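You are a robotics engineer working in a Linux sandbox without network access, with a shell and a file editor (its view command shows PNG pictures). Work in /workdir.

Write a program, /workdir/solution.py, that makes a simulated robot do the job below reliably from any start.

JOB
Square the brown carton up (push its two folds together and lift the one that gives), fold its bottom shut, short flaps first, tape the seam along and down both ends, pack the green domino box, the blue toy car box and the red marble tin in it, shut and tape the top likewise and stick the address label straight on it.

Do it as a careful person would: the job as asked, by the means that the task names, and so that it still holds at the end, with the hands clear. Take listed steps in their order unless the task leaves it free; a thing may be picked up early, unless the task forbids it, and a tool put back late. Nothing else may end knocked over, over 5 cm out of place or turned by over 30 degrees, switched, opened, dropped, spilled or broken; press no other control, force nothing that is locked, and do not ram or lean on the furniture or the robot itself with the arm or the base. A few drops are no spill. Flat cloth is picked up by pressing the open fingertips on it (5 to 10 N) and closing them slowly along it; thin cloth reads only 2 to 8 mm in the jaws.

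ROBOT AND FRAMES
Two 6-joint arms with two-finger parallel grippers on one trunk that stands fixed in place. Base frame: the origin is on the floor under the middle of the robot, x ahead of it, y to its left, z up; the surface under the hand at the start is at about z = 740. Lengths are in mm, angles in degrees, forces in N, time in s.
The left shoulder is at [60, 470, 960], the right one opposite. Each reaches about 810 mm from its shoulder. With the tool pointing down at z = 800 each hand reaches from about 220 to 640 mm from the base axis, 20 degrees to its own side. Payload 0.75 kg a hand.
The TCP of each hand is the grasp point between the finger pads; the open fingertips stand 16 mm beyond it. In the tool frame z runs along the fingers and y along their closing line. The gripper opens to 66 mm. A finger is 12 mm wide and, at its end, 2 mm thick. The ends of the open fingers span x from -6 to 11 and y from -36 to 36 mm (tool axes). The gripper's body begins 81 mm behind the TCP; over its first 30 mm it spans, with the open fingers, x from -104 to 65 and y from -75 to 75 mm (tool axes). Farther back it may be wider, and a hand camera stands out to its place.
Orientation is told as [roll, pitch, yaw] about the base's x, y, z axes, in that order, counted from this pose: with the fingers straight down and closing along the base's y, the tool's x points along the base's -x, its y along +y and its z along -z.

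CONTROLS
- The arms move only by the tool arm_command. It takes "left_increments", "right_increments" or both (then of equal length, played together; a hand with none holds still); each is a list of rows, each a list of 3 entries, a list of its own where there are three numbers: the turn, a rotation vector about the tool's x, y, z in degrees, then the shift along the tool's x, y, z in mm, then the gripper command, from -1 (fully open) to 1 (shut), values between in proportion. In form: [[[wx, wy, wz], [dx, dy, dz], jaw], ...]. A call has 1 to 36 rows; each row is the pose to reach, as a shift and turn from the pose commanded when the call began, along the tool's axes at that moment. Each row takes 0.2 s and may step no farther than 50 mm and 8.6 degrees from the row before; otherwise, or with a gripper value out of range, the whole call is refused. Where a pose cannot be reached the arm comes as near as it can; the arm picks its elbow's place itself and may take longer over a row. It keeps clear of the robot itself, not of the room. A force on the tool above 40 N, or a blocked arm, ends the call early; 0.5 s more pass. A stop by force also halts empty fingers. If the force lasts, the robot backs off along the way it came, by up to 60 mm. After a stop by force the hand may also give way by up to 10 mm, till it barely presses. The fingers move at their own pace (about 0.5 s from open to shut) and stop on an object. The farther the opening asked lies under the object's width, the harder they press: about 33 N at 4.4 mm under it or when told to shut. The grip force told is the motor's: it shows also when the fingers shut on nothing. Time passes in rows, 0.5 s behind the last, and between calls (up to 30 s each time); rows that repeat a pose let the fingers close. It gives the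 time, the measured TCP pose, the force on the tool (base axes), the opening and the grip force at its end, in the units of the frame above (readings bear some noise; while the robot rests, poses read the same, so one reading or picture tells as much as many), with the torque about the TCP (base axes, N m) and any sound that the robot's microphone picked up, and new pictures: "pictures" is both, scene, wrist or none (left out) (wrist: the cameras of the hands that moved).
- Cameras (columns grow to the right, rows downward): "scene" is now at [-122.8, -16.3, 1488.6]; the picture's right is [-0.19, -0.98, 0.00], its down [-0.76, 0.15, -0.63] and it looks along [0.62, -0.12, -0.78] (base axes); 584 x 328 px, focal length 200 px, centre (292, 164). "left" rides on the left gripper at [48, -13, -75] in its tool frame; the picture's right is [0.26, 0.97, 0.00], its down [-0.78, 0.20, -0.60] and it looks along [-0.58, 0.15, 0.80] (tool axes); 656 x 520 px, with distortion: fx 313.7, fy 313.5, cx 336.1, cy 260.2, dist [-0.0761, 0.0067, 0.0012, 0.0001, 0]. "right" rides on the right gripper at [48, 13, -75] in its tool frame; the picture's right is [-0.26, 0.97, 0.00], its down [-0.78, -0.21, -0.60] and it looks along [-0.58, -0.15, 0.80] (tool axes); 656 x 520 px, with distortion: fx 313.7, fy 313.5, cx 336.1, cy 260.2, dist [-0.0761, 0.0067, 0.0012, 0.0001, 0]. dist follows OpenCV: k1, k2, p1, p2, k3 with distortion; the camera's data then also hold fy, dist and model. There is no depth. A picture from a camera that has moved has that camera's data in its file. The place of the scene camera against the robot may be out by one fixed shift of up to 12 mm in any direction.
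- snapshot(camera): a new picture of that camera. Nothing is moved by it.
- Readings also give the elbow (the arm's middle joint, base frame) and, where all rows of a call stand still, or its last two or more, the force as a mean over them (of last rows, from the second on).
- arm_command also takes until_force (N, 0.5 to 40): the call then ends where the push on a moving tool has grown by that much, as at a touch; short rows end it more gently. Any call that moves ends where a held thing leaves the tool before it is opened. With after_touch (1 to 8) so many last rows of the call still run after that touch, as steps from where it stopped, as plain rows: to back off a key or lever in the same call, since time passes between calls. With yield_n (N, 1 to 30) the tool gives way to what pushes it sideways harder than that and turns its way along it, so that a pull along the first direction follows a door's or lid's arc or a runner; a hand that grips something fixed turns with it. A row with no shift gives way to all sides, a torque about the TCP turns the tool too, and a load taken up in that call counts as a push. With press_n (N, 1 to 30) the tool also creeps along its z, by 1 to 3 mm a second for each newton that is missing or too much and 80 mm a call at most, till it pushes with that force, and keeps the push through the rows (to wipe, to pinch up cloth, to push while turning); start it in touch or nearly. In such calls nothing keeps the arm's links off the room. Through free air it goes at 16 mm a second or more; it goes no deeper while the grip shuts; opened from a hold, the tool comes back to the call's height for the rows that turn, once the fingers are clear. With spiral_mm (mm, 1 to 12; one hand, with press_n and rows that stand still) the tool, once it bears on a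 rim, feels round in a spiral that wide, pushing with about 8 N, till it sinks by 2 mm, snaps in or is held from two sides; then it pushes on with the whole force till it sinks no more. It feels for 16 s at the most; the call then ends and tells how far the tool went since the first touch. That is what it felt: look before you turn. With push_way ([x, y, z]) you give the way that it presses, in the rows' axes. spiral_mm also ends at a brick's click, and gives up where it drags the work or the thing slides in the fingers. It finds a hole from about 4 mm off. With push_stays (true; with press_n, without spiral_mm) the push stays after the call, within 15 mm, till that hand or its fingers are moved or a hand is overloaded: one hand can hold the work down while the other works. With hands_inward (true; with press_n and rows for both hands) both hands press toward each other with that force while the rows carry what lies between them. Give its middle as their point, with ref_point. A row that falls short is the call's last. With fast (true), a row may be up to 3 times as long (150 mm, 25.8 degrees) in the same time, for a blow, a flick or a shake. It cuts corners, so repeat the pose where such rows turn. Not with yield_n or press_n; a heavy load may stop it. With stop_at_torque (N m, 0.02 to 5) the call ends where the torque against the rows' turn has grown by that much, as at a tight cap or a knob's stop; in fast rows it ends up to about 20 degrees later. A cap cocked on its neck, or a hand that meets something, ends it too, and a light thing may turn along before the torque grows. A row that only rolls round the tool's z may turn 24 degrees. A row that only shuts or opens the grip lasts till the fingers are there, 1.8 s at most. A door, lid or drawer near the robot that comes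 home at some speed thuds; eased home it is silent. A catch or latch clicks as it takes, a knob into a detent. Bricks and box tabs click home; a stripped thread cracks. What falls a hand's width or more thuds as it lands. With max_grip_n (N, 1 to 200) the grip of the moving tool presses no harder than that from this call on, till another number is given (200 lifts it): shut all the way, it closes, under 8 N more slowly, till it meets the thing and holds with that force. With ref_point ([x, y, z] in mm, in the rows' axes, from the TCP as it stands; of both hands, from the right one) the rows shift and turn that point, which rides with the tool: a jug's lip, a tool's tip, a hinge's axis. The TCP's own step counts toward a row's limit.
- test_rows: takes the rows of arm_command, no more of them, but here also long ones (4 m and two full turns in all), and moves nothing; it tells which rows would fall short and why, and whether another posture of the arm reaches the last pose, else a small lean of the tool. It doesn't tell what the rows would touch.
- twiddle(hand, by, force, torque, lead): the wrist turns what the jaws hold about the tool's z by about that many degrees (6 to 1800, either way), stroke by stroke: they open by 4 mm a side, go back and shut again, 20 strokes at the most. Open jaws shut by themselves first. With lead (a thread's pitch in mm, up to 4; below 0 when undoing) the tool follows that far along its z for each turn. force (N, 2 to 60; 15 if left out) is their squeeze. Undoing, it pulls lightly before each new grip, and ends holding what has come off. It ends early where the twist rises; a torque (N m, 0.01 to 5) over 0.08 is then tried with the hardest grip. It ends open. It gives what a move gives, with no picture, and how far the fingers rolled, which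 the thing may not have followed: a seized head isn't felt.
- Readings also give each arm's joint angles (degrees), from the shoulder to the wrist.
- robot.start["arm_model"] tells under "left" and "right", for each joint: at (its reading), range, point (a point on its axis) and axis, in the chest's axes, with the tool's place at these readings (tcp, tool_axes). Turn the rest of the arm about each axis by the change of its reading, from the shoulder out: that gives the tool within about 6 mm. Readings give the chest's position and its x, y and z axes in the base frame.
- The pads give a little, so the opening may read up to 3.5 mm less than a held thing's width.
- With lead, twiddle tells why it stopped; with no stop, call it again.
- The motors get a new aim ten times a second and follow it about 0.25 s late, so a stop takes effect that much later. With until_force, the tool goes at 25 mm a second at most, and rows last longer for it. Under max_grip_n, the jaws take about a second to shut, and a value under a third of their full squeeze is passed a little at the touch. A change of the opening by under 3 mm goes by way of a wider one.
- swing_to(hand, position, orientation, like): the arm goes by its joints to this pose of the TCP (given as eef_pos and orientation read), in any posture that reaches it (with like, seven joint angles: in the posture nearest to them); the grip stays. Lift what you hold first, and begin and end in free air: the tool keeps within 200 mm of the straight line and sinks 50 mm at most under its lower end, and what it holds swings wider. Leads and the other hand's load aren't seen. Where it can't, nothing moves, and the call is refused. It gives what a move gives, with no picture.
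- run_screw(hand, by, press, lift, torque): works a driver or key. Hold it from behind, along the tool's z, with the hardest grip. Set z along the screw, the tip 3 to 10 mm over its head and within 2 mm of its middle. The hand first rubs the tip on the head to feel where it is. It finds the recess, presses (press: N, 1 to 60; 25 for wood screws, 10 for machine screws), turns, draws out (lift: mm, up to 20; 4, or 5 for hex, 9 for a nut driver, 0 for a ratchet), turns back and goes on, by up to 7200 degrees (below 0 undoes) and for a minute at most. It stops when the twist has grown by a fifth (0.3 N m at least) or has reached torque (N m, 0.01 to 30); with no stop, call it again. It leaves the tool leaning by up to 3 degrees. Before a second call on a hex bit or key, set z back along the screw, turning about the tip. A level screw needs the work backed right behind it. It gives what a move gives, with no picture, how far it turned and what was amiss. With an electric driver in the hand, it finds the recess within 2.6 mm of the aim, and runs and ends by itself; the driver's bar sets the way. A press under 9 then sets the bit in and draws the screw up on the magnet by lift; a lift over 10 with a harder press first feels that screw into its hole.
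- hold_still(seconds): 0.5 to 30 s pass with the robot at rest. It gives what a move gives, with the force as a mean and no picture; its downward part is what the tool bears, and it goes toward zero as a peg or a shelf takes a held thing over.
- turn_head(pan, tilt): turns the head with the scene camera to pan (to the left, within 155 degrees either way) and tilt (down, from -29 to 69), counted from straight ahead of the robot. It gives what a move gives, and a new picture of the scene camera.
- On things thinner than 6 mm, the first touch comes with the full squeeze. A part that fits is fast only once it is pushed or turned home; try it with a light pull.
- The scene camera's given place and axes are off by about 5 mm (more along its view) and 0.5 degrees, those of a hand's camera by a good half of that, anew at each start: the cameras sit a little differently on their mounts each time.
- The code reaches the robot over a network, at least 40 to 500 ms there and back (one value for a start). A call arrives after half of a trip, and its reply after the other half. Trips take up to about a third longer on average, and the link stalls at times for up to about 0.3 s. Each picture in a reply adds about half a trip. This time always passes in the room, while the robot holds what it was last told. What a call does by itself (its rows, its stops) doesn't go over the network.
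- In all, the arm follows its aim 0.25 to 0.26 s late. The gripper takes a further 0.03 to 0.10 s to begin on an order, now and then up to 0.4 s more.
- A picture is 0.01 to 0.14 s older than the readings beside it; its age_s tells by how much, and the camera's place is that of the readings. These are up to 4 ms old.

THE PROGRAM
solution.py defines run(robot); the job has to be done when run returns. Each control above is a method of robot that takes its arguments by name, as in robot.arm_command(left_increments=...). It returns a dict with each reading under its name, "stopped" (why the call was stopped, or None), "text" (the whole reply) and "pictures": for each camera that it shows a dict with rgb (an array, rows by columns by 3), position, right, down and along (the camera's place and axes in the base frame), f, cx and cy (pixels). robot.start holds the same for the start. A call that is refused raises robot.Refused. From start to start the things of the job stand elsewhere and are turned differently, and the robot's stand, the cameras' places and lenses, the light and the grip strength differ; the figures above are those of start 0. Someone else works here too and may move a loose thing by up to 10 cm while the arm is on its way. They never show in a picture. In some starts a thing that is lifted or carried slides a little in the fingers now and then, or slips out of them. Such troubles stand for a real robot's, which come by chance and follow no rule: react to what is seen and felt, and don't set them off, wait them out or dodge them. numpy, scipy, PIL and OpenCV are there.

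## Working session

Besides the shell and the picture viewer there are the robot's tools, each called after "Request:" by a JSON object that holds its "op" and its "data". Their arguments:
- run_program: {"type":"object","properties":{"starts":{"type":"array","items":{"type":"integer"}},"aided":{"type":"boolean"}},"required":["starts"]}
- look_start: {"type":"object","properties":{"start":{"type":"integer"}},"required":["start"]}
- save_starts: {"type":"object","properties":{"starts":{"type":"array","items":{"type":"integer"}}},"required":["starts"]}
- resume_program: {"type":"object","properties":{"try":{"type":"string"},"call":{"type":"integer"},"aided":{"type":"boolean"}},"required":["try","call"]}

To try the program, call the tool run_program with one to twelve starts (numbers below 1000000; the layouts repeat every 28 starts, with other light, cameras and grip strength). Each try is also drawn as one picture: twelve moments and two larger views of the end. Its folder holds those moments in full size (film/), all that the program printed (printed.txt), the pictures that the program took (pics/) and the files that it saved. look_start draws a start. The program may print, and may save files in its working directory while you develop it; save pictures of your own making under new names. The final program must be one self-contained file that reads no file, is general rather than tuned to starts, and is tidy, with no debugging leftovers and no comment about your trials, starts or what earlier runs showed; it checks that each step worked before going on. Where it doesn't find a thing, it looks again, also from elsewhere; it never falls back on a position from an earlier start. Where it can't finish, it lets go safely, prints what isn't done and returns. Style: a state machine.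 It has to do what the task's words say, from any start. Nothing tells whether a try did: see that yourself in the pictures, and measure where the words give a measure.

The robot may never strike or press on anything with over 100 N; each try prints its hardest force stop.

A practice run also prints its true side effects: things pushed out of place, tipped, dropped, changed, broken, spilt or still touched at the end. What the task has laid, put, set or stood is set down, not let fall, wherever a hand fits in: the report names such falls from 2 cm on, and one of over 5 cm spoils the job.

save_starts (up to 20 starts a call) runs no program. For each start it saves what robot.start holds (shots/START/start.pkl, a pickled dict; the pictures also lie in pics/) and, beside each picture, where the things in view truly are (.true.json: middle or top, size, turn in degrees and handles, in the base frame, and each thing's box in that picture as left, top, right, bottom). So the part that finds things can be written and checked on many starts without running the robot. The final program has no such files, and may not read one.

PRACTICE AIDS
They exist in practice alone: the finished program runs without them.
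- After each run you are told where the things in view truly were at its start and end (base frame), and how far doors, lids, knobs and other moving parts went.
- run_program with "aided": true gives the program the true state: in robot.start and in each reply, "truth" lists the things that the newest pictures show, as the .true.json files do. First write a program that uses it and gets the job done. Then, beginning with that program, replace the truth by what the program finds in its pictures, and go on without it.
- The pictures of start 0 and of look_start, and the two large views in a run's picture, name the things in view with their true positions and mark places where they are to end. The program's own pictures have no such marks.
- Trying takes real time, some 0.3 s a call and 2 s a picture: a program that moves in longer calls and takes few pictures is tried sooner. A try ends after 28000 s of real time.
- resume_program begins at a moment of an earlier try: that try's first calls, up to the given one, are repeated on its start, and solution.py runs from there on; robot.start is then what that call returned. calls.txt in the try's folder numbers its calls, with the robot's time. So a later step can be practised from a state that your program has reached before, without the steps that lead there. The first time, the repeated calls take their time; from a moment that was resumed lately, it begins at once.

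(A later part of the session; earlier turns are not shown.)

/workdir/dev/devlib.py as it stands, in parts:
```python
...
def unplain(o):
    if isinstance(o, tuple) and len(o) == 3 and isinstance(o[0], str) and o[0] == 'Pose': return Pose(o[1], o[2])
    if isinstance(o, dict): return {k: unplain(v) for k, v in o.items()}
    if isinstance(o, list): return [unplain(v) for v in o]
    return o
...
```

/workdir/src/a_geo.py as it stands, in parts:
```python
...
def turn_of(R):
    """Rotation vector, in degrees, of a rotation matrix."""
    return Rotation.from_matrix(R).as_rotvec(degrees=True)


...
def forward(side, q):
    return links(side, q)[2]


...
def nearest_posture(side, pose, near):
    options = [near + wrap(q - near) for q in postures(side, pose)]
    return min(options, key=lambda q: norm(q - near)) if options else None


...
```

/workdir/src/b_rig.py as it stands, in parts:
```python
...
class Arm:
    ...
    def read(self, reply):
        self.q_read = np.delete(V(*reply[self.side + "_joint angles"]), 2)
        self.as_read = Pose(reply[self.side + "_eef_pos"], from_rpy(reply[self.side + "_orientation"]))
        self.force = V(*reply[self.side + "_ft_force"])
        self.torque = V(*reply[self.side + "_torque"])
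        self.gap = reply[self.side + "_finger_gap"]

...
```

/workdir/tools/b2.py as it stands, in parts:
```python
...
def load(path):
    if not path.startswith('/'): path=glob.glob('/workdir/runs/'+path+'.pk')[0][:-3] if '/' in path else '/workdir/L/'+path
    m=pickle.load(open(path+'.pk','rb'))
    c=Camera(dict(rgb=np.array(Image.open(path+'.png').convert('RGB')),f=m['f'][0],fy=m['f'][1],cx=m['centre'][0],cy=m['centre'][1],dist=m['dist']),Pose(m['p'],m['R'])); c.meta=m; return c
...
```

```bash
cd /workdir; cat src/b_rig.py src/c_cam.py dev/devlib.py; cat tools/mk tools/last
```

```text
# ---------------------------------------------------------------- moving the arms

OPEN, SHUT = -1.0, 1.0


def jaw_for(gap):
    return float(np.clip(1 - gap / 33.0, OPEN, SHUT))


class Arm:
    """One arm. All poses and joint angles are true ones, that is readings plus offsets."""

    def __init__(self, side):
        self.side = side
        self.offsets = np.zeros(6)      # true joint angles less the motors' readings
        self.mount = None               # the hand camera in the tool frame
        self.q_read = None
        self.aim = None                 # pose last commanded, as the motors count
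        self.q_goal = None              # joint angles last asked for
        self.play = np.zeros(6)         # the way each joint last moved, -1 to 1
        self.trim = np.zeros(6)         # lag that the friction model leaves over
        self.jaw = OPEN
        self.force = np.zeros(3)
        self.gap = 66.0

    def read(self, reply):
        self.q_read = np.delete(V(*reply[self.side + "_joint angles"]), 2)
        self.as_read = Pose(reply[self.side + "_eef_pos"], from_rpy(reply[self.side + "_orientation"]))
        self.force = V(*reply[self.side + "_ft_force"])
        self.torque = V(*reply[self.side + "_torque"])
        self.gap = reply[self.side + "_finger_gap"]

    @property
    def q(self):
        return self.q_read + self.offsets

    @property
    def pose(self):
        return forward(self.side, self.q)

    @property
    def goal(self):
        return forward(self.side, self.q_goal)

    def lag(self, q, play):
        """How far the joints rest from their command, through weight and friction."""
        elbow, wrist, tool = links(self.side, q)
        out = Rz(-SIDE[self.side] * q[0])[:, 0]
        e, w, t = ((p - SHOULDER[self.side]) @ out / 1000 for p in (elbow, wrist, tool.p))
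        load = 9.81 * (0.92 * e + 0.87 * w + 0.3 * t)
        sag = V(0, 0.21 * load, 0.3, 0, 0, 0)
        friction = V(0.2, 0.7 + 0.055 * load, 0.45, 0.25, 0.45, 0.3)
        return sag - friction * play + self.trim

    def command_for(self, q, play):
        return forward(self.side, q - self.offsets - self.lag(q, play))

    def solve(self, pose, near=None):
        q = nearest_posture(self.side, pose, self.q_goal if near is None else near)
        if q is None or slack(q) < 0:
            raise Trouble("the %s hand cannot reach %s" % (self.side, np.round(pose.p)))
        return q


class Rig:
    """Both arms, and the calls that move them."""

    ROW_MM, ROW_DEG, ROWS = 49.0, 8.4, 36

    def __init__(self, robot):
        self.robot = robot
        self.left, self.right = self.arms = Arm("left"), Arm("right")
        self.calls = 0
        self.take(robot.start)
        for arm in self.arms:
            arm.aim, arm.q_goal = arm.as_read, arm.q

    def take(self, reply):
        self.reply = reply
        for arm in self.arms:
            if arm.side + "_eef_pos" in reply:
                arm.read(reply)
        return reply

    def call(self, name, **arguments):
        self.calls += 1
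        return self.take(getattr(self.robot, name)(**arguments))

    def swing(self, arm, q):
        """Go by the joints through free air. This also makes the commanded pose known exactly."""
        arm.play = np.clip((q - arm.q) / 0.5, -1, 1)
        arm.trim = np.zeros(6)
        aim = arm.command_for(q, arm.play)
        self.call("swing_to", hand=arm.side, position=aim.p.tolist(), orientation=to_rpy(aim.R).tolist(),
                  like=np.insert(q - arm.offsets, 2, 0).tolist())
        arm.aim, arm.q_goal = aim, np.array(q)

    def run(self, joints, jaws=None, **options):
        """Play lists of joint angles, one list for each moving arm, in step. True if not stopped."""
        count = max(len(qs) for qs in joints.values())
        state = {arm: (arm.aim, arm.q_goal, arm.play, arm.jaw) for arm in joints}
        rows = {arm: [] for arm in joints}
        for i in range(count):
            new, parts = {}, 1
            for arm, qs in joints.items():
                aim, q, play, jaw = state[arm]
                q_new = qs[min(i, len(qs) - 1)]
                play = np.clip(play + (q_new - q) / 0.15, -1, 1)
                if jaws and arm in jaws:
                    jaw = jaws[arm][min(i, len(jaws[arm]) - 1)]
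                new[arm] = (arm.command_for(q_new, play), q_new, play, jaw)
                mm, deg = aim.gap(new[arm][0])
                parts = max(parts, int(np.ceil(max(mm / self.ROW_MM, deg / self.ROW_DEG))))
            for arm in joints:
                old = state[arm]
                for t in np.arange(1, parts + 1) / parts:
                    rows[arm].append((old[0].blend(new[arm][0], t), old[1] + t * (new[arm][1] - old[1])) + new[arm][2:])
            state = new
        count = len(next(iter(rows.values())))
        size = int(np.ceil(count / np.ceil(count / self.ROWS)))
        for first in range(0, count, size):
            if not self.send({arm: r[first:first + size] for arm, r in rows.items()}, options):
                return False
        return True

    def send(self, rows, options):
        arguments = dict(options, pictures="none")
        for arm, arm_rows in rows.items():
            steps = [(arm.aim.inv() @ row[0], row[3]) for row in arm_rows]
            arguments[arm.side + "_increments"] = [[turn_of(s.R).tolist(), s.p.tolist(), float(jaw)] for s, jaw in steps]
        reply = self.call("arm_command", **arguments)
        for arm, arm_rows in rows.items():
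            if not reply["stopped"]:
                arm.aim, arm.q_goal, arm.play, arm.jaw = arm_rows[-1]
                continue
            # After a stop the command lies on the rows' line, as far along as the tool got.
            line = [(arm.aim, arm.q_goal, arm.play, arm.jaw)] + arm_rows
            points = [(a[0].blend(b[0], t), b) for a, b in zip(line, line[1:]) for t in np.linspace(0, 1, 11)]
            arm.aim, row = min(points, key=lambda c: np.dot(c[0].gap(arm.as_read), (1, 1)))
            arm.q_goal, arm.play, arm.jaw = arm.q, row[2], row[3]
        return not reply["stopped"]

    def move(self, paths, step=25.0, spin=6.0, hold=0, **options):
        """Move tools along straight lines through poses; paths maps each arm to its poses."""
        paths = {arm: p if isinstance(p, list) else [p] for arm, p in paths.items()}
        now = {arm: arm.goal for arm in paths}
        joints = {arm: [] for arm in paths}
        for i in range(max(len(p) for p in paths.values())):
            ahead = {arm: p[min(i, len(p) - 1)] for arm, p in paths.items()}
            parts = max(1, *(int(np.ceil(max(np.divide(now[arm].gap(ahead[arm]), (step, spin))) - 1e-6)) for arm in paths))
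            for arm in paths:
                for t in np.arange(1, parts + 1) / parts:
                    joints[arm].append(arm.solve(now[arm].blend(ahead[arm], t), joints[arm][-1] if joints[arm] else None))
            now = ahead
        return self.run({arm: qs + qs[-1:] * hold for arm, qs in joints.items()}, **options)

    def glide(self, targets, step=42.0, spin=7.5):
        """Move by the joints, evenly, through lists of joint angles."""
        targets = {arm: q if isinstance(q, list) else [q] for arm, q in targets.items()}
        joints = {}
        for arm, stops in targets.items():
            joints[arm], q = [], arm.q_goal
            for stop in stops:
                probe = [forward(arm.side, q + t * (stop - q)) for t in np.linspace(0, 1, 9)]
                parts = max(max(np.divide(a.gap(b), (step, spin))) for a, b in zip(probe, probe[1:])) * 8
                parts = int(np.ceil(max(parts, np.abs(stop - q).max() / 10, 1)))
                joints[arm] += [q + t * (stop - q) for t in np.arange(1, parts + 1) / parts]
                q = stop
        return self.run(joints)

    def settle(self, *arms, within=1.0, tries=3):
        """Correct what is left between the goal and the reading. For free air only."""
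        for _ in range(tries):
            off = [a for a in arms if a.pose.gap(a.goal)[0] > within or a.pose.gap(a.goal)[1] > 0.6 * within]
            if not off:
                return
            for arm in off:
                error = arm.q - arm.q_goal
                error[np.abs(error) < V(0.06, 0.06, 0.08, 0.15, 0.15, 0.25)] = 0
                reverse = (error * arm.play > 0) & (np.abs(error) > 0.15)
                arm.play = np.where(reverse, -np.sign(error), arm.play)
                arm.trim = np.clip(arm.trim + np.where(reverse, 0.4, 0.9) * error, -3, 3)
            self.run({arm: [arm.q_goal] for arm in off})

    def grip(self, jaws, rows=3, **options):
        self.run({arm: [arm.q_goal] * rows for arm in jaws}, {arm: [jaw] for arm, jaw in jaws.items()}, **options)

    def picture(self, source):
        """A new picture of the scene camera or of an arm's camera, with its true place."""
        name = source if source == "scene" else source.side
        data = self.call("snapshot", camera=name)["pictures"][name]
        if source == "scene":
            return Camera(data, self.head @ Camera.told(data))
        return Camera(data, source.pose @ source.mount)

# ---------------------------------------------------------------- cameras


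class Camera:
    """A picture together with the pose (x right, y down, z along) and lens that it was taken with."""

    def __init__(self, data, pose=None):
        self.rgb = np.asarray(data["rgb"])
        self.pose = pose or self.told(data)
        self.f = V(data["f"], data.get("fy", data["f"]))
        self.centre = V(data["cx"], data["cy"])
        self.dist = np.array(data.get("dist", np.zeros(5)), float)

    @staticmethod
    def told(data):
        return Pose(data["position"], axes(data["along"], x=data["right"]))

    def project(self, points):
        local = self.pose.local(points)
        depth = np.maximum(local[..., 2], 1.0)
        x, y = np.clip(local[..., 0] / depth, -2, 2), np.clip(local[..., 1] / depth, -2, 2)
        k1, k2, p1, p2, k3 = self.dist
        r2 = x * x + y * y
        k = 1 + r2 * (k1 + r2 * (k2 + r2 * k3))
        return self.centre + self.f * np.stack([x * k + 2 * p1 * x * y + p2 * (r2 + 2 * x * x),
                                                y * k + p1 * (r2 + 2 * y * y) + 2 * p2 * x * y], -1)

    def normalised(self, pixels):
        K = np.array([[self.f[0], 0, self.centre[0]], [0, self.f[1], self.centre[1]], [0, 0, 1]])
        pixels = np.asarray(pixels, float).reshape(-1, 1, 2)
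        return cv2.undistortPointsIter(pixels, K, self.dist, None, None, (3, 20, 1e-9))[:, 0]

    def rays(self, pixels):
        flat = self.normalised(pixels)
        return np.column_stack([flat, np.ones(len(flat))]) @ self.pose.R.T

    def on_level(self, pixels, z):
        rays = self.rays(pixels)
        return self.pose.p + rays * (z - self.pose.p[2]) / np.minimum(rays[:, 2:], -1e-3)

# ---- dev helpers
import pickle, base64, zlib
np.set_printoptions(precision=1, suppress=True, linewidth=200)
KNOWN = ('clock', 'left_', 'right_', 'chest', 'head pan', 'left joints', 'right joints', 'truth')
_take = Rig.take
def take(self, reply):
    extra = [l for l in reply.get('text', '').split('\n') if l and l != 'taken' and not l.startswith(KNOWN)]
    if extra: print('  #%d' % self.calls, ' | '.join(extra)[:260])
    return _take(self, reply)
Rig.take = take
def show(tag, *arms):
    for a in arms:
        print('%s #%d t%.0f %s' % (tag, G.calls, G.reply.get('clock', 0), a.side[0]), a.pose.p, 'e', a.pose.p - a.goal.p, turn_of(a.pose.R @ a.goal.R.T), 'q', a.q.round(), 'F', a.force, 'gap', a.gap)
PICS = []
def snap(src, tag):
    c = G.picture(src); name = '%s_%s' % (tag, (src if src == 'scene' else src.side)[0])
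    cv2.imwrite(name + '.png', c.rgb[..., ::-1])
    meta = dict(p=c.pose.p, R=c.pose.R, f=c.f, centre=c.centre, dist=c.dist, truth=G.reply.get('truth'), arms={a.side: (a.q, a.gap) for a in G.arms})
    pickle.dump(meta, open(name + '.pk', 'wb'))
    return c
def truth(src='scene'):
    r = G.call('snapshot', camera=src); return {t['name'].replace('brown carton', 'c').strip(): t for t in r['truth']}
def angles(T): return ' '.join('%s=%.1f' % (''.join(w[0] for w in n.split()[1:]), t['now']) for n, t in sorted(T.items()) if 'now' in t)
CAL = {7: {'left': ([0.55, 0.13, -0.08, -1.68, 0.49, -0.14], [0.17, 0.01, -0.05, -2.0, 2.72, -0.35]), 'right': ([1.86, 0.07, 0.18, -4.76, -0.85, -2.96], [-0.09, -0.1, -0.02, 3.57, 1.36, -3.7])},
       0: {'left': ([0.59, -0.47, 0.48, 0.31, -3.11, -2.29], [-0.23, -0.14, 0.08, 1.51, -2.88, -5.06]), 'right': ([-0.62, -0.43, -0.04, -0.18, 1.15, 2.43], [-0.04, -0.16, 0.02, -2.14, -1.15, 1.74])}}
def devrig(robot, s):
    global G
    G = Rig(robot); G.head = Pose((0, 0, 0))
    for a in G.arms:
        off, cam = CAL[s][a.side]; m = a.as_read.inv() @ Camera.told(robot.start['pictures'][a.side])
        a.offsets = V(*off); a.mount = Pose(m.p + cam[3:], turn(cam[:3]) @ m.R); a.q_goal = a.q
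    return G
def look_pose(arm, eye, target, spin):
    """tool pose that puts the camera at eye looking at target; spin turns about the view"""
    z = unit(np.subtract(target, eye))
    return Pose(eye, axes(z, x=V(0.01, 1, 0.013)) @ Rz(spin)) @ arm.mount.inv()
def best_look(arm, eye, target, zmin=790):
    best = None
    for spin in range(0, 360, 10):
        P = look_pose(arm, eye, target, spin)
        low = min(P.at(p)[2] for p in [(0, 40, 16), (0, -40, 16)] + [(x, y, -81) for x in (-104, 65) for y in (-75, 75)])
        for q in postures(arm.side, P)[:1]:
            if slack(q) > 4 and low > zmin and q[4] > 12:
                c = norm((q - V(20, 20, 90, 0, 70, 0)) * V(0, .3, .3, 1, .5, .5))
                if best is None or c < best[0]: best = (c, q)
    return None if best is None else best[1]
def save_state(obj, tag):
    r = G.robot; G.robot = None; rep = G.reply; G.reply = None
    pickle.dump(obj, open('state_%s.pk' % tag, 'wb')); G.robot = r; G.reply = rep
    print('STATE', tag, 'at call', G.calls)
def done(): print(' ' * 2500)
import copy, traceback
HIST = {}
def plain(o):
    if isinstance(o, Pose): return ('Pose', o.p.copy(), o.R.copy())
    if isinstance(o, dict): return {k: plain(v) for k, v in o.items()}
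    if isinstance(o, list): return [plain(v) for v in o]
    return copy.deepcopy(o)
def unplain(o):
    if isinstance(o, tuple) and len(o) == 3 and isinstance(o[0], str) and o[0] == 'Pose': return Pose(o[1], o[2])
    if isinstance(o, dict): return {k: unplain(v) for k, v in o.items()}
    if isinstance(o, list): return [unplain(v) for v in o]
    return o
MEM = {}
def remember():
    HIST[G.calls] = plain(dict(arms=[a.__dict__ for a in G.arms], head=getattr(G, 'head', None), mem=MEM, calls=G.calls))
_call = Rig.call
def call(self, name, **k):
    global G
    G = self; remember(); r = _call(self, name, **k)
    if 'clock' in r: self.clock = r['clock']
    return r
Rig.call = call
def show(tag, *arms):
    for a in arms:
        print('%s #%d t%.0f %s' % (tag, G.calls, getattr(G, 'clock', 0), a.side[0]), a.pose.p, 'e', a.pose.p - a.goal.p, turn_of(a.pose.R @ a.goal.R.T), 'q', a.q.round().astype(int), 'F', a.force.round().astype(int), 'gap', a.gap)
def resumed(robot):
    global G
    S = unplain(pickle.loads(zlib.decompress(base64.b64decode(RESUME))))
    G = Rig.__new__(Rig); G.robot = robot; G.left, G.right = G.arms = Arm('left'), Arm('right'); G.calls = S['calls']; G.head = S['head']; G.reply = robot.start
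    for a, d in zip(G.arms, S['arms']): a.__dict__.update(d)
    MEM.update(S['mem'])
    return G
def dev_run(robot):
    try: main(robot)
    except Exception: print(traceback.format_exc()[-900:])
    remember(); pickle.dump(HIST, open('hist.pk', 'wb')); done()
def tip(p, R): return Pose(np.array(p) - 16 * R[:, 2], R)
#!/usr/bin/env python3
# mk exp.py [run call]: build a dev solution
import sys, glob, pickle, zlib, base64, time, py_compile
src = ''.join(open(f).read() for f in sorted(glob.glob('/workdir/src/[a-y]_*.py'))) + open('/workdir/dev/devlib.py').read() + open('/workdir/dev/' + sys.argv[1]).read()
if len(sys.argv) > 2:
    d = glob.glob('/workdir/runs/%s*' % sys.argv[2])[0]
    H = pickle.load(open(d + '/hist.pk', 'rb')); print(d.split('/')[-1])
    src += '\nRESUME = %r\n' % base64.b64encode(zlib.compress(pickle.dumps(H[int(sys.argv[3])])))
src += '\nrun = dev_run\n'
open('/workdir/solution.py', 'w').write(src); py_compile.compile('/workdir/solution.py', doraise=True); print('built', time.strftime('%T'))
#!/bin/bash
d=$(ls -dt /workdir/runs/0* | head -1); ln -sfn $d /workdir/L; date +%T; echo $d; grep -v '^ *$' $d/printed.txt | cut -c1-${1:-220}
```

```bash
cd /workdir; cat dev/e6.py; cat tools/b2.py tools/mont.py; cat shots/7/pics/000_scene.true.json | head -c 5000; ls runs/011_start7 runs/011_start7/*
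```

```text
def main(robot):
    g = resumed(robot); L, R = g.arms
    C = Pose((426, -65, 740), Rz(-90))
    g.grip({L: OPEN, R: OPEN})
    def lean(a, d): return axes(C.R @ (V(*d) * sind(a) - UP * cosd(a)), x=-C.R @ V(*d))
    g.glide({L: V(20, 0, 90, 0, 90, 20)})
    for i, (p, d, a) in enumerate([((305, -40, 22), unit(V(-.35, 1, 0)), 35), ((300, -30, 22), unit(V(-1, 1, 0)), 25), ((50, -120, 28), unit(V(-.3, 1, 0)), 25)]):
        P = tip(C.at(p), lean(a, d))
        g.move({R: R.goal + V(0, 0, 860 - R.goal.p[2])}); g.glide({R: postures('right', P + V(0, 0, 90))[0]}); g.move({R: P}, hold=2); snap(R, 'c%d' % i)
    g.move({R: R.goal + V(0, 0, 100)}); g.glide({R: V(20, 0, 90, 0, 90, 20)})
    for i, (p, d, a) in enumerate([((-135, -40, 22), unit(V(.35, 1, 0)), 35)]):
        P = tip(C.at(p), lean(a, d))
        g.glide({L: postures('left', P + V(0, 0, 90))[0]}); g.move({L: P}, hold=2); snap(L, 'c%d' % i)
import glob as _g
for _f in sorted(_g.glob('/workdir/src/[a-y]_*.py')): exec(compile(open(_f).read(),_f,'exec'))
exec(open('/workdir/dev/devlib.py').read())
import json, glob, os, sys, time
from PIL import Image
_b=open('/workdir/tools/base.py').read(); exec(_b[_b.index("COL={"):])
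def save(im,name='a'): Image.fromarray(np.clip(im,0,255).astype(np.uint8)).save(f'/workdir/view/{name}.png')
def start(s): return pickle.load(open(f'/workdir/shots/{s}/start.pkl','rb'))
def truth0(s):
    T={}
    for c in ['left','right','scene']:
        for t in json.load(open(f'/workdir/shots/{s}/pics/000_{c}.true.json'))['things']: T[t['name']]=t
    return T
def load(path):
    if not path.startswith('/'): path=glob.glob('/workdir/runs/'+path+'.pk')[0][:-3] if '/' in path else '/workdir/L/'+path
    m=pickle.load(open(path+'.pk','rb'))
    c=Camera(dict(rgb=np.array(Image.open(path+'.png').convert('RGB')),f=m['f'][0],fy=m['f'][1],cx=m['centre'][0],cy=m['centre'][1],dist=m['dist']),Pose(m['p'],m['R'])); c.meta=m; return c
def ortho(cam,frame,xr,yr,S=3,grid=20):
    xs=np.arange(xr[0],xr[1],1/S); ys=np.arange(yr[1],yr[0],-1/S); X,Y=np.meshgrid(xs,ys)
    uv=cam.project(frame.at(np.stack([X,Y,0*X],-1))).astype(np.float32)
    im=cv2.remap(cam.rgb,uv[...,0],uv[...,1],cv2.INTER_CUBIC)
    if grid:
        o=im.copy()
        for x in range(int(np.ceil(xr[0]/grid))*grid,xr[1],grid): cv2.line(o,(int((x-xr[0])*S),0),(int((x-xr[0])*S),9999),(0,255,255)); cv2.putText(im,str(x),(int((x-xr[0])*S)+2,10),0,.35,(255,255,0))
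        for y in range(int(np.ceil(yr[0]/grid))*grid,yr[1],grid): cv2.line(o,(0,int((yr[1]-y)*S)),(9999,int((yr[1]-y)*S)),(0,255,255)); cv2.putText(im,str(y),(0,int((yr[1]-y)*S)-2),0,.35,(255,255,0))
        im=cv2.addWeighted(im,.75,o,.25,0)
    return im
def seg(im,cam,a,b,col=(0,255,255),S=1):
    P=np.linspace(a,b,12); P=P[cam.pose.local(P)[:,2]>20]
    if len(P)>1: cv2.polylines(im,[np.round(((cam.project(P)+.5)*S-.5)*16).astype(np.int32)],False,col,1,cv2.LINE_AA,4)
def gam(im,g=.7): return (255*(im/255.)**g).astype(np.uint8)
#!/usr/bin/env python3
"""mont.py out cols scale file[:rot180][:l,t,r,b] ..."""
import sys
from PIL import Image, ImageDraw
out, cols, sc = sys.argv[1], int(sys.argv[2]), float(sys.argv[3])
ims=[]
for a in sys.argv[4:]:
    f,*o=a.split(':'); im=Image.open(f).convert('RGB')
    for x in o:
        if x=='r': im=im.rotate(180)
        else: im=im.crop(tuple(map(int,x.split(','))))
    im=im.resize((int(im.width*sc),int(im.height*sc)),Image.LANCZOS)
    ImageDraw.Draw(im).text((3,3),f.split('/')[-1][:-4],fill=(255,255,0))
    ims.append(im)
w=max(i.width for i in ims); h=max(i.height for i in ims)
W=Image.new('RGB',(w*cols,h*((len(ims)+cols-1)//cols)))
for i,im in enumerate(ims): W.paste(im,((i%cols)*w,(i//cols)*h))
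W.save('/workdir/view/'+out+'.png')
{"time_s": 0.0, "things": [{"name": "brown carton", "centre": [426.0, -65.0, 742.0], "size": [240.0, 101.0, 4.0], "yaw": -90.0, "tilt": 0, "foot_top_z": [740.0, 743.0]}, {"name": "green domino box", "centre": [370.0, 183.0, 758.0], "size": [140.0, 50.0, 36.0], "yaw": 28.0, "tilt": 0, "foot_top_z": [740.0, 776.0], "box": [237, 121, 266, 163]}, {"name": "brown carton inside", "top": [381.0, -65.0, 828.0], "size": [228.0, 158.0], "yaw": -90.0}, {"name": "blue toy car box", "centre": [471.0, 357.0, 760.0], "size": [110.0, 45.0, 40.0], "yaw": -71.0, "tilt": 0, "foot_top_z": [740.0, 780.0], "box": [189, 104, 224, 127]}, {"name": "red marble tin", "centre": [294.0, -446.0, 766.0], "size": [56.0, 56.0, 52.0], "yaw": -81.0, "tilt": 0, "foot_top_z": [740.0, 792.0], "box": [437, 160, 464, 183]}, {"name": "address label", "centre": [579.0, 170.0, 815.0], "size": [92.0, 100.0, 0.0], "yaw": -119.0, "tilt": 0, "foot_top_z": [814.0, 816.0], "box": [244, 80, 273, 98]}, {"name": "brown carton front bottom flap", "centre": [332.0, -65.0, 742.0], "handles": [[297.0, -25.0, 742.0]], "moves": "turns", "axis": [0.0, 1.0, 0.0], "pivot": [375.0, -65.0, 742.0], "now": 0.0, "shut_open": [90.0, 0.0], "box": [288, 148, 362, 172]}, {"name": "brown carton left bottom flap", "centre": [336.0, -29.0, 749.0], "handles": [[301.0, -57.0, 750.0]], "moves": "turns", "axis": [0.0, -1.0, 0.03], "pivot": [379.0, -30.0, 749.0], "now": 0.0, "shut_open": [90.0, 0.0], "box": [288, 144, 340, 168]}, {"name": "brown carton back bottom flap", "centre": [332.0, -234.0, 752.0], "handles": [[297.0, -273.0, 752.0]], "moves": "turns", "axis": [0.0, -1.0, 0.0], "pivot": [375.0, -235.0, 752.0], "now": 0.0, "shut_open": [90.0, 0.0], "box": [341, 147, 417, 174]}, {"name": "brown carton left wall",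 "centre": [426.0, -30.0, 749.0], "moves": "turns", "axis": [-1.0, 0.0, 0.0], "pivot": [426.0, -115.0, 750.0], "now": 2.0, "shut_open": [90.0, 0.0], "box": [289, 122, 340, 146]}, {"name": "brown carton back wall", "centre": [425.0, -235.0, 752.0], "moves": "turns", "axis": [-1.0, 0.0, 0.0], "pivot": [425.0, -355.0, 750.0], "now": 178.0, "shut_open": [90.0, 0.0], "box": [340, 122, 414, 151]}, {"name": "brown carton front top flap", "centre": [520.0, -65.0, 742.0], "handles": [[555.0, -65.0, 742.0]], "moves": "turns", "axis": [0.0, -1.0, 0.0], "pivot": [477.0, -65.0, 742.0], "now": 0.0, "shut_open": [90.0, 0.0]}, {"name": "brown carton left top flap", "centre": [516.0, -30.0, 749.0], "handles": [[551.0, -30.0, 749.0]], "moves": "turns", "axis": [0.0, 1.0, -0.03], "pivot": [473.0, -30.0, 749.0], "now": 0.0, "shut_open": [90.0, 0.0], "box": [292, 104, 339, 123]}, {"name": "brown carton back top flap", "centre": [519.0, -235.0, 752.0], "handles": [[554.0, -235.0, 752.0]], "moves": "turns", "axis": [0.0, 1.0, 0.0], "pivot": [476.0, -235.0, 752.0], "now": 0.0, "shut_open": [90.0, 0.0], "box": [340, 105, 408, 126]}, {"name": "label feeder", "centre": [607.0, 154.0, 777.0], "size": [120.0, 118.0, 75.0], "yaw": -119.0, "tilt": 0, "foot_top_z": [740.0, 815.0], "box": [245, 73, 289, 109]}, {"name": "red tape gun", "centre": [521.0, -446.0, 769.0], "size": [307.0, 125.0, 58.0], "yaw": -10.0, "tilt": 0, "foot_top_z": [740.0, 798.0], "handles": [[426.0, -448.0, 769.0]], "box": [414, 81, 455, 154]}]}runs/011_start7/c0_l.pk
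runs/011_start7/c0_l.png
runs/011_start7/c0_r.pk
runs/011_start7/c0_r.png
runs/011_start7/c1_r.pk
runs/011_start7/c1_r.png
runs/011_start7/c2_r.pk
runs/011_start7/c2_r.png
runs/011_start7/calls.txt
runs/011_start7/film.png
runs/011_start7/hist.pk
runs/011_start7/printed.txt
runs/011_start7/solution.py

runs/011_start7:
c0_l.pk
c0_l.png
c0_r.pk
c0_r.png
c1_r.pk
c1_r.png
c2_r.pk
c2_r.png
calls.txt
film
film.png
hist.pk
pics
printed.txt
solution.py

runs/011_start7/film:
00_0s.png
01_9s.png
02_9s.png
03_15s.png
04_20s.png
05_26s.png
06_26s.png
07_32s.png
08_39s.png
09_44s.png
10_44s.png
11_44s.png

runs/011_start7/pics:
012_right.json
012_right.png
018_right.json
018_right.png
023_right.json
023_right.png
029_left.json
029_left.png
```

View /workdir/start0/pics/000_scene.png

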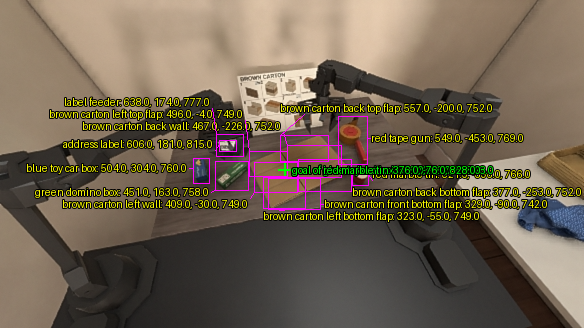

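```bash
cd /workdir; cat dev/e4.py dev/e5.py; cat runs/010_start7/printed.txt | grep -v '^ *$' | cut -c1-220; python3 tools/mont.py a 2 1 runs/011_start7/c0_r.png:r runs/011_start7/c1_r.png:r runs/011_start7/c2_r.png:r runs/011_start7/c0_l.png:r
```

```text
def run(robot):
    g = devrig(robot, 7); L, R = g.arms
    g.swing(L, V(10, 0, 90, 0, 90, 0)); g.swing(R, V(10, 0, 90, 0, 90, 0)); show('park', L, R)
    snap('scene', 's0')
    gun = Pose((521, -446, 769), Rz(-10))
    views = [((60, 0, 230), (60, 0, 0)), ((130, 0, 170), (130, 0, 0)), ((-60, 0, 230), (-60, 0, 0)), ((90, 140, 110), (125, 0, 0)), ((0, 150, 110), (-20, 0, 0)), ((100, -170, 110), (125, 0, 0)), ((-20, -170, 110), (-20, 0, 0)), ((170, 120, 150), (125, 0, 0)), ((-220, 0, 150), (-80, 0, 0))]
    for i, (e, t) in enumerate(views):
        q = best_look(R, gun.at(e), gun.at(t), 806)
        if q is None: print(i, 'none'); continue
        P = forward('right', q)
        g.move({R: R.goal + V(0, 0, max(0, 930 - R.goal.p[2]))})
        g.glide({R: nearest_posture('right', P + V(0, 0, max(0, 930 - P.p[2])), q)}); g.move({R: P}, hold=2); show('v%d' % i, R); snap(R, 'gun%d' % i)
    g.move({R: R.goal + V(0, 0, 120)})
    P = Pose((420, -100, 960), axes((0, 1, 0), x=(0, 0, -1)))
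    g.glide({R: postures('right', P)[0]})
    q = best_look(L, V(420, 60, 1200), V(420, -180, 960), 900); g.glide({L: q}); show('hand', L, R)
    for k in range(4):
        g.glide({R: R.q_goal * V(1, 1, 1, 1, 1, 0) + V(0, 0, 0, 0, 0, -135 + 90 * k)}); snap(L, 'hand%d' % k); show('hand', R)
    done()
def tip(p, R): return Pose(np.array(p) - 16 * R[:, 2], R)
def run(robot):
    g = devrig(robot, 7); L, R = g.arms
    g.swing(L, V(10, 0, 90, 0, 90, 0)); g.swing(R, V(10, 0, 90, 0, 90, 0))
    P = Pose((420, -100, 920), axes((0, 1, 0), x=(0, 0, -1)))
    g.glide({R: postures('right', P)[0]})
    q = best_look(L, V(420, -20, 1180), V(420, -180, 920), 900); g.glide({L: q}); show('hand', L, R)
    for k in range(4):
        g.glide({R: R.q_goal * V(1, 1, 1, 1, 1, 0) + V(0, 0, 0, 0, 0, wrap(postures('right', P)[0][5], 90) - 90 + 90 * k - 45 * 0)}) if abs(wrap(postures('right', P)[0][5], 90) - 90 + 90 * k) < 174 else None
        if k == 2: g.grip({R: SHUT})
        snap(L, 'hand%d' % k); show('hand', R)
    g.glide({L: V(30, 0, 90, 0, 90, 30)}); g.glide({R: V(20, 0, 90, 0, 90, 20)}); g.grip({L: SHUT, R: SHUT})
    snap('scene', 's0')
    print('CALLS', g.calls)
    C = Pose((426, -65, 740), Rz(-90))
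    def lean(a, s): return axes((C.R @ V(s * sind(a), 0, -cosd(a))), x=-s * C.R[:, 0])
    tl = lambda u, z, a=15: tip(C.at(u, 0, z), lean(a, 1)); tr = lambda u, z, a=25: tip(C.at(u, 0, z), lean(a, -1))
    g.glide({L: postures('left', tl(-140, 100))[0], R: postures('right', tr(310, 100))[0]}); show('above', L, R)
    g.move({L: tl(-138, 15), R: tr(308, 15)}); g.settle(L, R); snap(L, 'a'); snap(R, 'a')
    g.move({L: tl(-138, 3), R: tr(308, 3)}, step=5); g.settle(L, R); show('down', L, R)
    g.move({L: tl(-126, 3)}, step=4)
    for u in (298, 292, 286, 280, 270, 260):
        g.move({R: tr(u, 3)}, step=3); T = truth(); show('push %d' % u, L, R); print(angles(T), T['c']['centre'] if 'c' in T else '')
    snap(R, 'b'); snap(L, 'b'); snap('scene', 'b')
    done()
push 10 #20 t25 l [431.7  61.2 759.7] e [ 5.7  8.8 -0.3] [0.8 0.1 0.4] q [ 47  53  64   3  60 -45] F [-8 14  2] gap 0.2
push 10 #20 t25 r [ 425.6 -357.   767.4] e [-0.4 -6.  -0.6] [-0.6  0.6 -0.8] q [ 17  28 112  -1  41 -71] F [-1 -8 -4] gap 0.1
bbf=0.0 btf=0.0 bw=178.0 fbf=0.0 ftf=0.0 lbf=0.0 ltf=0.0 lw=2.0 [428.0, -63.0, 743.0]
push 10 #22 t27 l [431.9  61.  759.2] e [ 5.9  8.6 -0.8] [0.8 0.1 0.4] q [ 47  53  64   3  60 -45] F [-6 13  2] gap 0.2
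push 10 #22 t27 r [ 425.7 -356.8  775.1] e [-0.3 -5.8 -0.9] [-0.7  0.5 -0.6] q [ 17  27 112  -1  42 -71] F [-1 -9 -4] gap 0.1
bbf=0.0 btf=0.0 bw=178.0 fbf=0.0 ftf=0.0 lbf=0.0 ltf=0.0 lw=2.0 [428.0, -63.0, 746.0]
push 14 #24 t28 l [433.5  60.6 759.5] e [ 7.5 12.2 -0.4] [1.1 0.1 0.6] q [ 47  53  63   3  61 -44] F [-9 18  5] gap 0.2
push 14 #24 t28 r [ 425.9 -357.3  776.8] e [ -0.1 -10.3  -1.2] [-0.9  0.6 -0.6] q [ 17  26 112  -1  42 -71] F [ -1 -11  -4] gap 0.1
bbf=0.0 btf=0.0 bw=178.0 fbf=0.0 ftf=0.0 lbf=0.0 ltf=0.0 lw=2.0 [429.0, -64.0, 746.0]
push 18 #26 t30 l [435.5  59.7 759.4] e [ 9.5 15.3 -0.6] [1.4 0.1 0.8] q [ 47  54  62   3  62 -44] F [-9 21  6] gap 0.2
push 18 #26 t30 r [ 425.5 -357.4  778.5] e [ -0.5 -14.4  -1.5] [-0.9  0.7 -0.9] q [ 17  26 112  -1  43 -71] F [ -1 -14  -4] gap 0.1
bbf=0.0 btf=0.0 bw=178.0 fbf=0.0 ftf=0.0 lbf=0.0 ltf=0.0 lw=2.0 [431.0, -64.0, 747.0]
push 22 #28 t32 l [438.5  59.5 759.7] e [12.5 19.1 -0.2] [ 1.8 -0.   1. ] q [ 47  54  61   2  62 -44] F [-10  25   8] gap 0.2
push 22 #28 t32 r [ 428.  -357.5  781.3] e [  2.  -18.5  -0.7] [-1.3  0.6 -1. ] q [ 18  26 111  -2  43 -70] F [ -2 -19  -3] gap 0.1
bbf=0.0 btf=0.0 bw=178.0 fbf=0.0 ftf=0.0 lbf=0.0 ltf=0.0 lw=2.0 [433.0, -65.0, 747.0]
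push 26 #30 t34 l [440.9  58.7 759. ] e [14.9 22.3 -0.9] [ 2.3 -0.   1.1] q [ 47  55  59   2  63 -43] F [-12  29   9] gap 0.2
push 26 #30 t34 r [ 427.3 -357.1  782.1] e [  1.3 -22.1  -1.9] [-1.7  0.9 -1.2] q [ 18  26 111  -2  44 -70] F [ -2 -22  -3] gap 0.1
bbf=0.0 btf=0.0 bw=178.0 fbf=0.0 ftf=0.0 lbf=0.0 ltf=0.0 lw=2.0 [435.0, -65.0, 748.0]
push 30 #32 t36 l [443.5  58.8 759.4] e [17.5 26.4 -0.6] [ 2.6 -0.   1.4] q [ 46  56  58   2  64 -43] F [-12  33  11] gap 0.2
push 30 #32 t36 r [ 427.8 -357.3  783.9] e [  1.8 -26.3  -2.1] [-2.   1.  -1.7] q [ 18  26 111  -2  45 -69] F [ -2 -25  -2] gap 0.1
bbf=0.0 btf=0.0 bw=178.0 fbf=0.0 ftf=0.0 lbf=0.0 ltf=0.0 lw=2.0 [437.0, -65.0, 748.0]
push 30 #34 t38 l [444.   58.2 759.4] e [18.  25.8 -0.6] [ 2.6 -0.1  1.5] q [ 46  56  58   2  64 -43] F [-11  31  10] gap 0.2
push 30 #34 t38 r [ 427.7 -356.6  793.5] e [  1.7 -25.6  -2.5] [-2.2  0.9 -1.6] q [ 18  25 111  -2  46 -69] F [ -1 -24  -2] gap 0.1
bbf=0.0 btf=0.0 bw=178.0 fbf=0.0 ftf=0.0 lbf=0.0 ltf=0.0 lw=2.0 [437.0, -65.0, 751.0]
push 33 #36 t40 l [445.   59.  758.8] e [19.  29.6 -1.1] [2.9 0.2 1.7] q [ 46  56  57   2  65 -43] F [-14  35  12] gap 0.2
push 33 #36 t40 r [ 428.3 -355.   803.8] e [  2.3 -27.   -2.2] [-2.3  0.7 -1.9] q [ 18  23 110  -3  48 -68] F [ -2 -25  -2] gap 0.1
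bbf=0.0 btf=0.0 bw=178.0 fbf=0.0 ftf=0.0 lbf=0.0 ltf=0.0 lw=2.0 [438.0, -64.0, 754.0]
```

View /workdir/view/a.png

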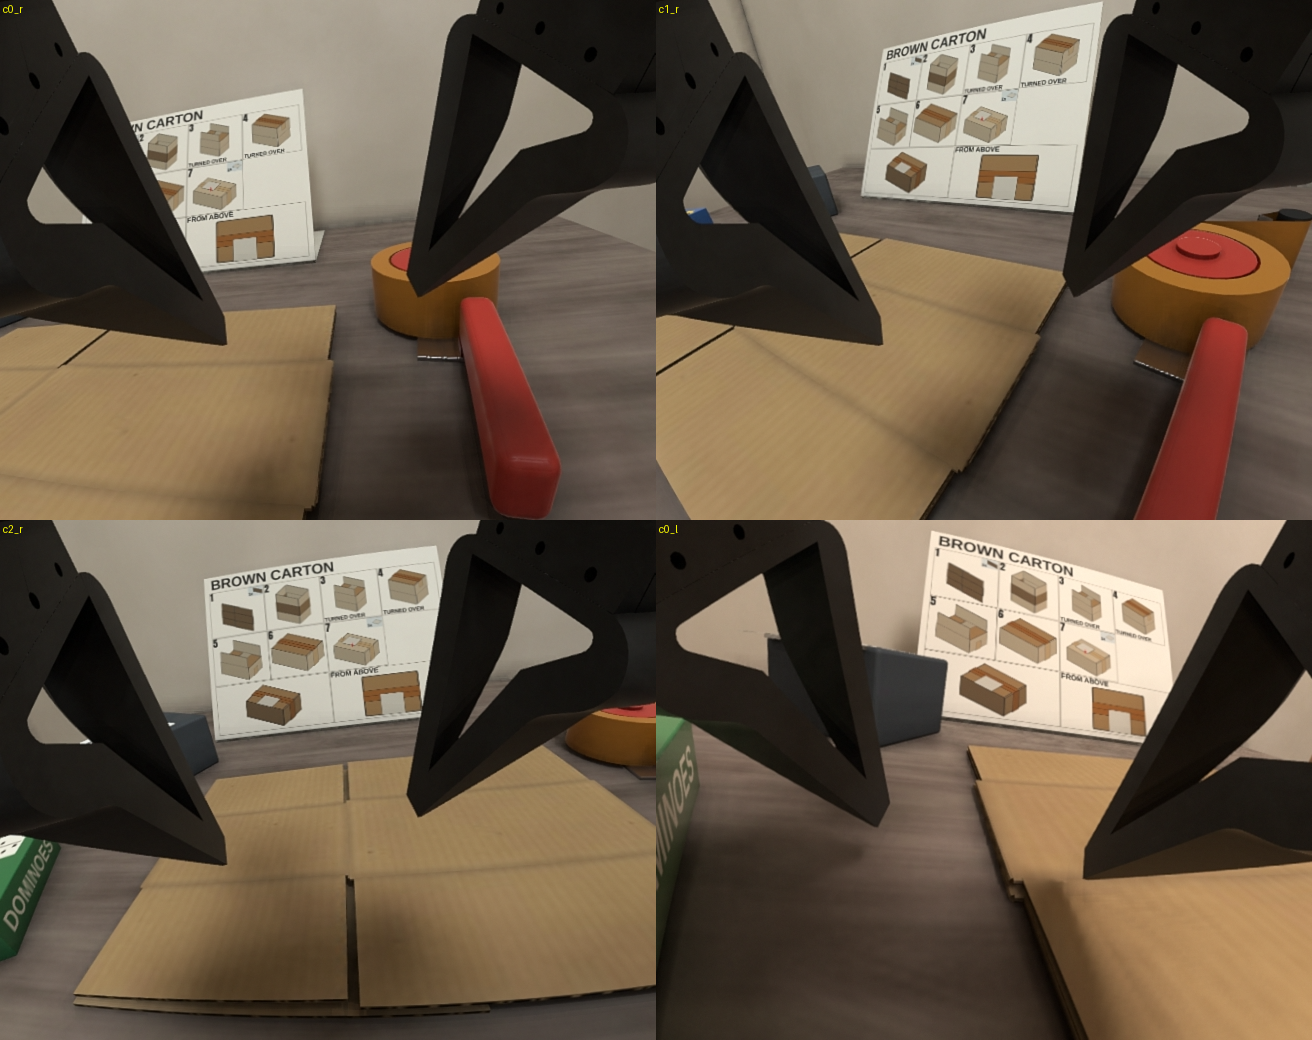

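```bash
cd /workdir; grep -v '^ *$' runs/011_start7/printed.txt | cut -c1-400; cat runs/011_start7/calls.txt | cut -c1-150 | head -14; cat dev/e3.py | head -30; sed -n 1,12p runs/008_start7/calls.txt | cut -c1-150; tail -25 runs/008_start7/solution.py | cut -c1-250
```

```text
  #9 right hand out of reach, approached as far as the arm can: row 1 (row 1: the arm can't take that pose from this posture; short by 18.0 mm and 1.0 degrees)
1 1.4 s swing_to
2 3.1 s swing_to
3 4.9 s arm_command
4 8.8 s arm_command
5 11.1 s arm_command
6 14.6 s arm_command
7 15.6 s arm_command
8 18.5 s arm_command
9 19.7 s arm_command
10 20.0 s snapshot
11 22.1 s arm_command
12 23.8 s arm_command
13 25.8 s arm_command
14 26.2 s snapshot
import pickle
def run(robot):
    g = Rig(robot); h='right'; out=[]
    g.go(left=(V(330, 520, 1050), rpy(0, 0, 0)))
    def cmdpos():
        o=[]
        for d in ((-900,0,0),(0,900,0),(0,0,-900)):
            o.append(robot.test_rows(right_increments=[[[0,0,0],list(d),-1]])['text'][40:110])
        return o
    print(cmdpos())
    q0 = V(35, 25, 85, 10, 65, 20); p,R,_,_ = fk(h,q0); print(p,to_rpy(R))
    g.last = robot.swing_to(hand=h, position=p.tolist(), orientation=to_rpy(R).tolist()); g.cmd[h]=(p,R); g.show('swing'); print(g.last['text'][-300:])
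    g.go(right=(p,R)); g.show('zero')
    robot.hold_still(seconds=3); g.go(right=(p,R)); g.show('zero')
    for j in range(6):
        for d in [2,4,4.4,4.8,4.4,4,3.6,3.2,2.8,2.4,2,1,0,-2,-4,-3.6,-3.2,-2.8,-2.4,-2,-1.6,-1,0]:
            q=q0+d*(np.arange(6)==j); a=fk(h,q)
            r=g.go(right=(a[0],a[1])); out.append((j,d,joints(r,h)-q,g.force(h),r['clock']))
    pickle.dump(out,open('hy.pkl','wb'))
    R=rpy(0,0,0)
    g.go(right=[(V(400,-200,850),R),(V(400,-200,790),R)]); g.show('above')
    r=g.go(right=(V(400,-200,750),R),until_force=5,step=3); g.show('touch'); print(r['text'][-300:])
    g.go(right=(g.cmd[h][0],)); g.show('zero')
    for k in range(10):
        g.go(right=(g.cmd[h][0]-V(0,0,3),),hold=1); g.show('press')
    for k in range(12):
        g.go(right=(g.cmd[h][0]+V(0,0,4),),hold=1); g.show('up')
    print(' ' * 2500)
1 1.4 s swing_to
2 3.1 s swing_to
3 4.9 s arm_command
4 8.8 s arm_command
5 10.5 s arm_command
6 11.6 s arm_command
7 12.6 s arm_command
8 14.1 s arm_command
9 15.1 s arm_command
10 16.1 s arm_command
11 17.2 s arm_command
12 19.3 s arm_command
    G = Rig.__new__(Rig); G.robot = robot; G.left, G.right = G.arms = Arm('left'), Arm('right'); G.calls = S['calls']; G.head = S['head']; G.reply = robot.start
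    for a, d in zip(G.arms, S['arms']): a.__dict__.update(d)
    MEM.update(S['mem'])
    return G
def dev_run(robot):
    try: main(robot)
    except Exception: print(traceback.format_exc()[-900:])
    remember(); pickle.dump(HIST, open('hist.pk', 'wb')); done()
def tip(p, R): return Pose(np.array(p) - 16 * R[:, 2], R)
def main(robot):
    g = devrig(robot, 7); L, R = g.arms
    g.swing(L, V(30, 0, 90, 0, 90, 30)); g.swing(R, V(20, 0, 90, 0, 90, 20)); g.grip({L: SHUT, R: SHUT})
    C = Pose((426, -65, 740), Rz(-90))
    def lean(a, s): return axes((C.R @ V(s * sind(a), 0, -cosd(a))), x=-s * C.R[:, 0])
    tl = lambda u, z, a=15: tip(C.at(u, 0, z), lean(a, 1)); tr = lambda u, z, a=25: tip(C.at(u, 0, z), lean(a, -1))
    g.glide({L: postures('left', tl(-140, 100))[0], R: postures('right', tr(310, 100))[0]}); show('above', L, R)
    g.move({L: tl(-138, 15), R: tr(308, 15)}); g.settle(L, R)
    g.move({L: tl(-138, 3), R: tr(308, 3)}, step=5); g.settle(L, R); show('down', L, R)
    g.move({L: tl(-116, 3), R: tr(284, 3)}, step=4); show('push', L, R)
    for th in (4, 8, 12, 16, 22, 30, 40, 50):
        r = 170 - 4
        g.move({R: tr(120 + r * cosd(th), 3 + r * sind(th), 25 + th * .3), L: tl(-116, 3, 15 + th * .3)}, step=5); T = truth(); show('th %d' % th, L, R); print(angles(T), T['c']['centre'] if 'c' in T else '')
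    snap(R, 'b'); snap(L, 'b'); snap('scene', 'b')

run = dev_run
```

```bash
cd /workdir; cat > tools/t5.py <<'E'
exec(open('/workdir/tools/b2.py').read())
def jac(side,q):
    P=forward(side,q); J=np.zeros((6,6))
    for j in range(6):
        d=np.zeros(6); d[j]=0.01; Q=forward(side,q+d)
        J[:3,j]=(Q.p-P.p)/1000/np.radians(.01); J[3:,j]=turn_of(Q.R@P.R.T)/.01
    return J
X=[];Y=[]
for r in ['008','009','010','011']:
    H=pickle.load(open(glob.glob('/workdir/runs/%s*/hist.pk'%r)[0],'rb'))
    for k,S in H.items():
        for a in unplain(S)['arms']:
            q=a['q_read']; qa=nearest_posture(a['side'],a['aim'],q)
            tau=jac(a['side'],q).T@np.r_[a['force'],a['torque']]
            X.append(tau); Y.append(q-qa)
X=np.array(X);Y=np.array(Y)
np.set_printoptions(precision=3)
for j in range(6):
    ok=np.abs(Y[:,j])<8
    A=np.c_[X[ok,j],np.ones(ok.sum())]; c=np.linalg.lstsq(A,Y[ok,j],rcond=None)[0]
    print(j,'deg/Nm',c,'kp',57.3/c[0],'rms',np.std(A@c-Y[ok,j]),'range',X[ok,j].min(),X[ok,j].max())
E
python3 tools/t5.py
```

```text
0 deg/Nm [ 0.311 -0.225] kp 184.3490031883815 rms 0.711693970820065 range -10.201783424345802 0.6764940988569742
1 deg/Nm [0.134 1.162] kp 427.46087823816447 rms 1.1550128551480423 range -4.754386131385147 2.572042976884352
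2 deg/Nm [ 0.209 -0.045] kp 274.1551826257884 rms 1.1997752343542067 range -4.067914838675292 7.6103758668068435
3 deg/Nm [ 0.723 -0.163] kp 79.26882113107003 rms 1.0367661821972645 range -3.5417059532836292 0.9461558085176152
4 deg/Nm [0.132 0.16 ] kp 435.5987212958311 rms 0.6455593478111683 range -1.9170008087109476 6.837068345769242
5 deg/Nm [-0.203 -0.021] kp -281.69653924805385 rms 0.7102554331492479 range -0.17716649209327598 0.155702310848639
```

```bash
cd /workdir; sed -i "s/for r in \['008','009','010','011'\]/for r in ['009','010']/" tools/t5.py; cat >> tools/t5.py <<'E'
np.set_printoptions(precision=2)
for x,y in list(zip(X,Y))[-60::4]+list(zip(X,Y))[-59::4]: print(x,y)
E
python3 tools/t5.py
```

```text
0 deg/Nm [ 0.25 -0.7 ] kp 228.79395522090925 rms 0.8670066352042859 range -9.58702129046747 0.4373864269251748
1 deg/Nm [0.301 0.722] kp 190.6785946565112 rms 0.8407241482424974 range -3.658403830328714 2.572042976884352
2 deg/Nm [0.201 0.214] kp 284.54895473380566 rms 0.26409184576784905 range -2.7422020295532175 7.6103758668068435
3 deg/Nm [ 0.466 -0.589] kp 122.95851887060388 rms 0.7584833779049357 range -3.5417059532836292 0.2797726676757093
4 deg/Nm [0.065 0.361] kp 883.8019598794151 rms 0.7310774298162606 range -1.6235190205212133 6.837068345769242
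5 deg/Nm [ 1.722 -0.12 ] kp 33.28425470030724 rms 0.3661203130247393 range -0.04190616417693457 0.155702310848639
[-6.14 -0.02  5.77 -2.15  4.98  0.01] [-1.95  0.23  1.51 -1.62  0.81 -0.33]
[-7.94  0.44  7.12 -2.75  6.08 -0.01] [-2.39  0.26  1.49 -2.06  1.23 -0.35]
[ 0.05 -3.66 -2.74  0.01 -0.85 -0.03] [-2.69  1.46 -1.01 -2.66  2.83  0.15]
[ 0.05 -3.66 -2.74  0.01 -0.85 -0.03] [-2.69  1.46 -1.01 -2.66  2.83  0.15]
[-2.37  0.86  4.05 -0.84  2.92  0.03] [-0.7   0.45  1.06 -0.55  0.14 -0.16]
[-2.16  2.    4.52 -0.79  2.88  0.04] [-0.8   0.45  0.96 -0.45  0.24 -0.36]
[-2.56  1.49  3.96 -0.91  2.64  0.02] [-0.8   0.55  0.86 -0.45  0.24 -0.36]
[-3.04  1.07  4.94 -1.11  3.63  0.01] [-1.09  0.33  1.23 -0.64  0.32 -0.4 ]
[-4.5   0.63  5.19 -1.56  4.07  0.  ] [-1.37  0.29  1.34 -0.9   0.48 -0.34]
[-5.37  0.47  5.75 -1.89  4.7   0.01] [-1.75  0.24  1.38 -1.25  0.71 -0.38]
[-6.26  0.73  6.79 -2.21  5.57  0.03] [-2.02  0.36  1.26 -1.61  1.03 -0.41]
[-8.03  0.3   7.17 -2.76  6.18 -0.01] [-2.39  0.26  1.39 -1.86  1.33 -0.35]
[-7.63  0.34  6.74 -2.61  5.88  0.02] [-2.39  0.36  1.19 -1.86  1.33 -0.25]
[-7.78  0.01  7.61 -2.7   6.84 -0.01] [-2.69  0.23  1.59 -1.93  1.48 -0.39]
[-7.78  0.01  7.61 -2.7   6.84 -0.01] [-2.69  0.23  1.59 -1.93  1.48 -0.39]
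[-7.   -0.46  4.71 -2.44  2.85  0.11] [-3.    0.01  1.15 -1.69  0.4  -0.23]
[-9.59 -1.45  5.01 -3.34  3.32  0.15] [-3.49 -0.1   1.38 -2.09  0.58 -0.02]
[-0.11 -0.43 -0.35  0.02 -0.12  0.03] [-3.39  0.2   0.78 -2.59  1.18  0.98]
[-0.11 -0.43 -0.35  0.02 -0.12  0.03] [-3.39  0.2   0.78 -2.59  1.18  0.98]
[-2.91  0.39  3.07 -0.99  1.56  0.07] [-1.2   0.18  0.74 -0.49  0.01 -0.33]
[-2.69  2.1   2.02 -0.94  0.46  0.06] [-1.1   2.44  0.66 -0.69  0.01  0.27]
[-3.12  2.28  2.28 -1.12  0.51  0.04] [-1.    2.49  0.62 -0.89 -0.01  0.37]
[-4.1   2.    2.2  -1.51  0.56  0.04] [-1.57  2.42  0.85 -1.09 -0.07 -0.1 ]
[-5.26  2.13  2.66 -1.95  0.73  0.08] [-2.13  2.34  1.09 -1.09 -0.03 -0.36]
[-6.66  2.49  3.68 -2.43  1.26  0.1 ] [-2.58  2.36  0.84 -1.69  0.21 -0.22]
[-7.8   2.57  3.88 -2.88  1.35  0.11] [-2.94  2.46  1.01 -1.99  0.34 -0.17]
[-9.16  2.48  4.17 -3.41  1.61  0.14] [-3.39  2.46  1.09 -2.39  0.47  0.18]
[-8.7   2.14  3.76 -3.35  1.5   0.11] [-3.19  2.51  1.08 -2.59  0.41  0.38]
[-9.13  2.28  4.28 -3.54  1.79  0.16] [-3.3   2.37  1.21 -2.79  0.32  0.57]
[-9.13  2.28  4.28 -3.54  1.79  0.16] [-3.3   2.37  1.21 -2.79  0.32  0.57]
```

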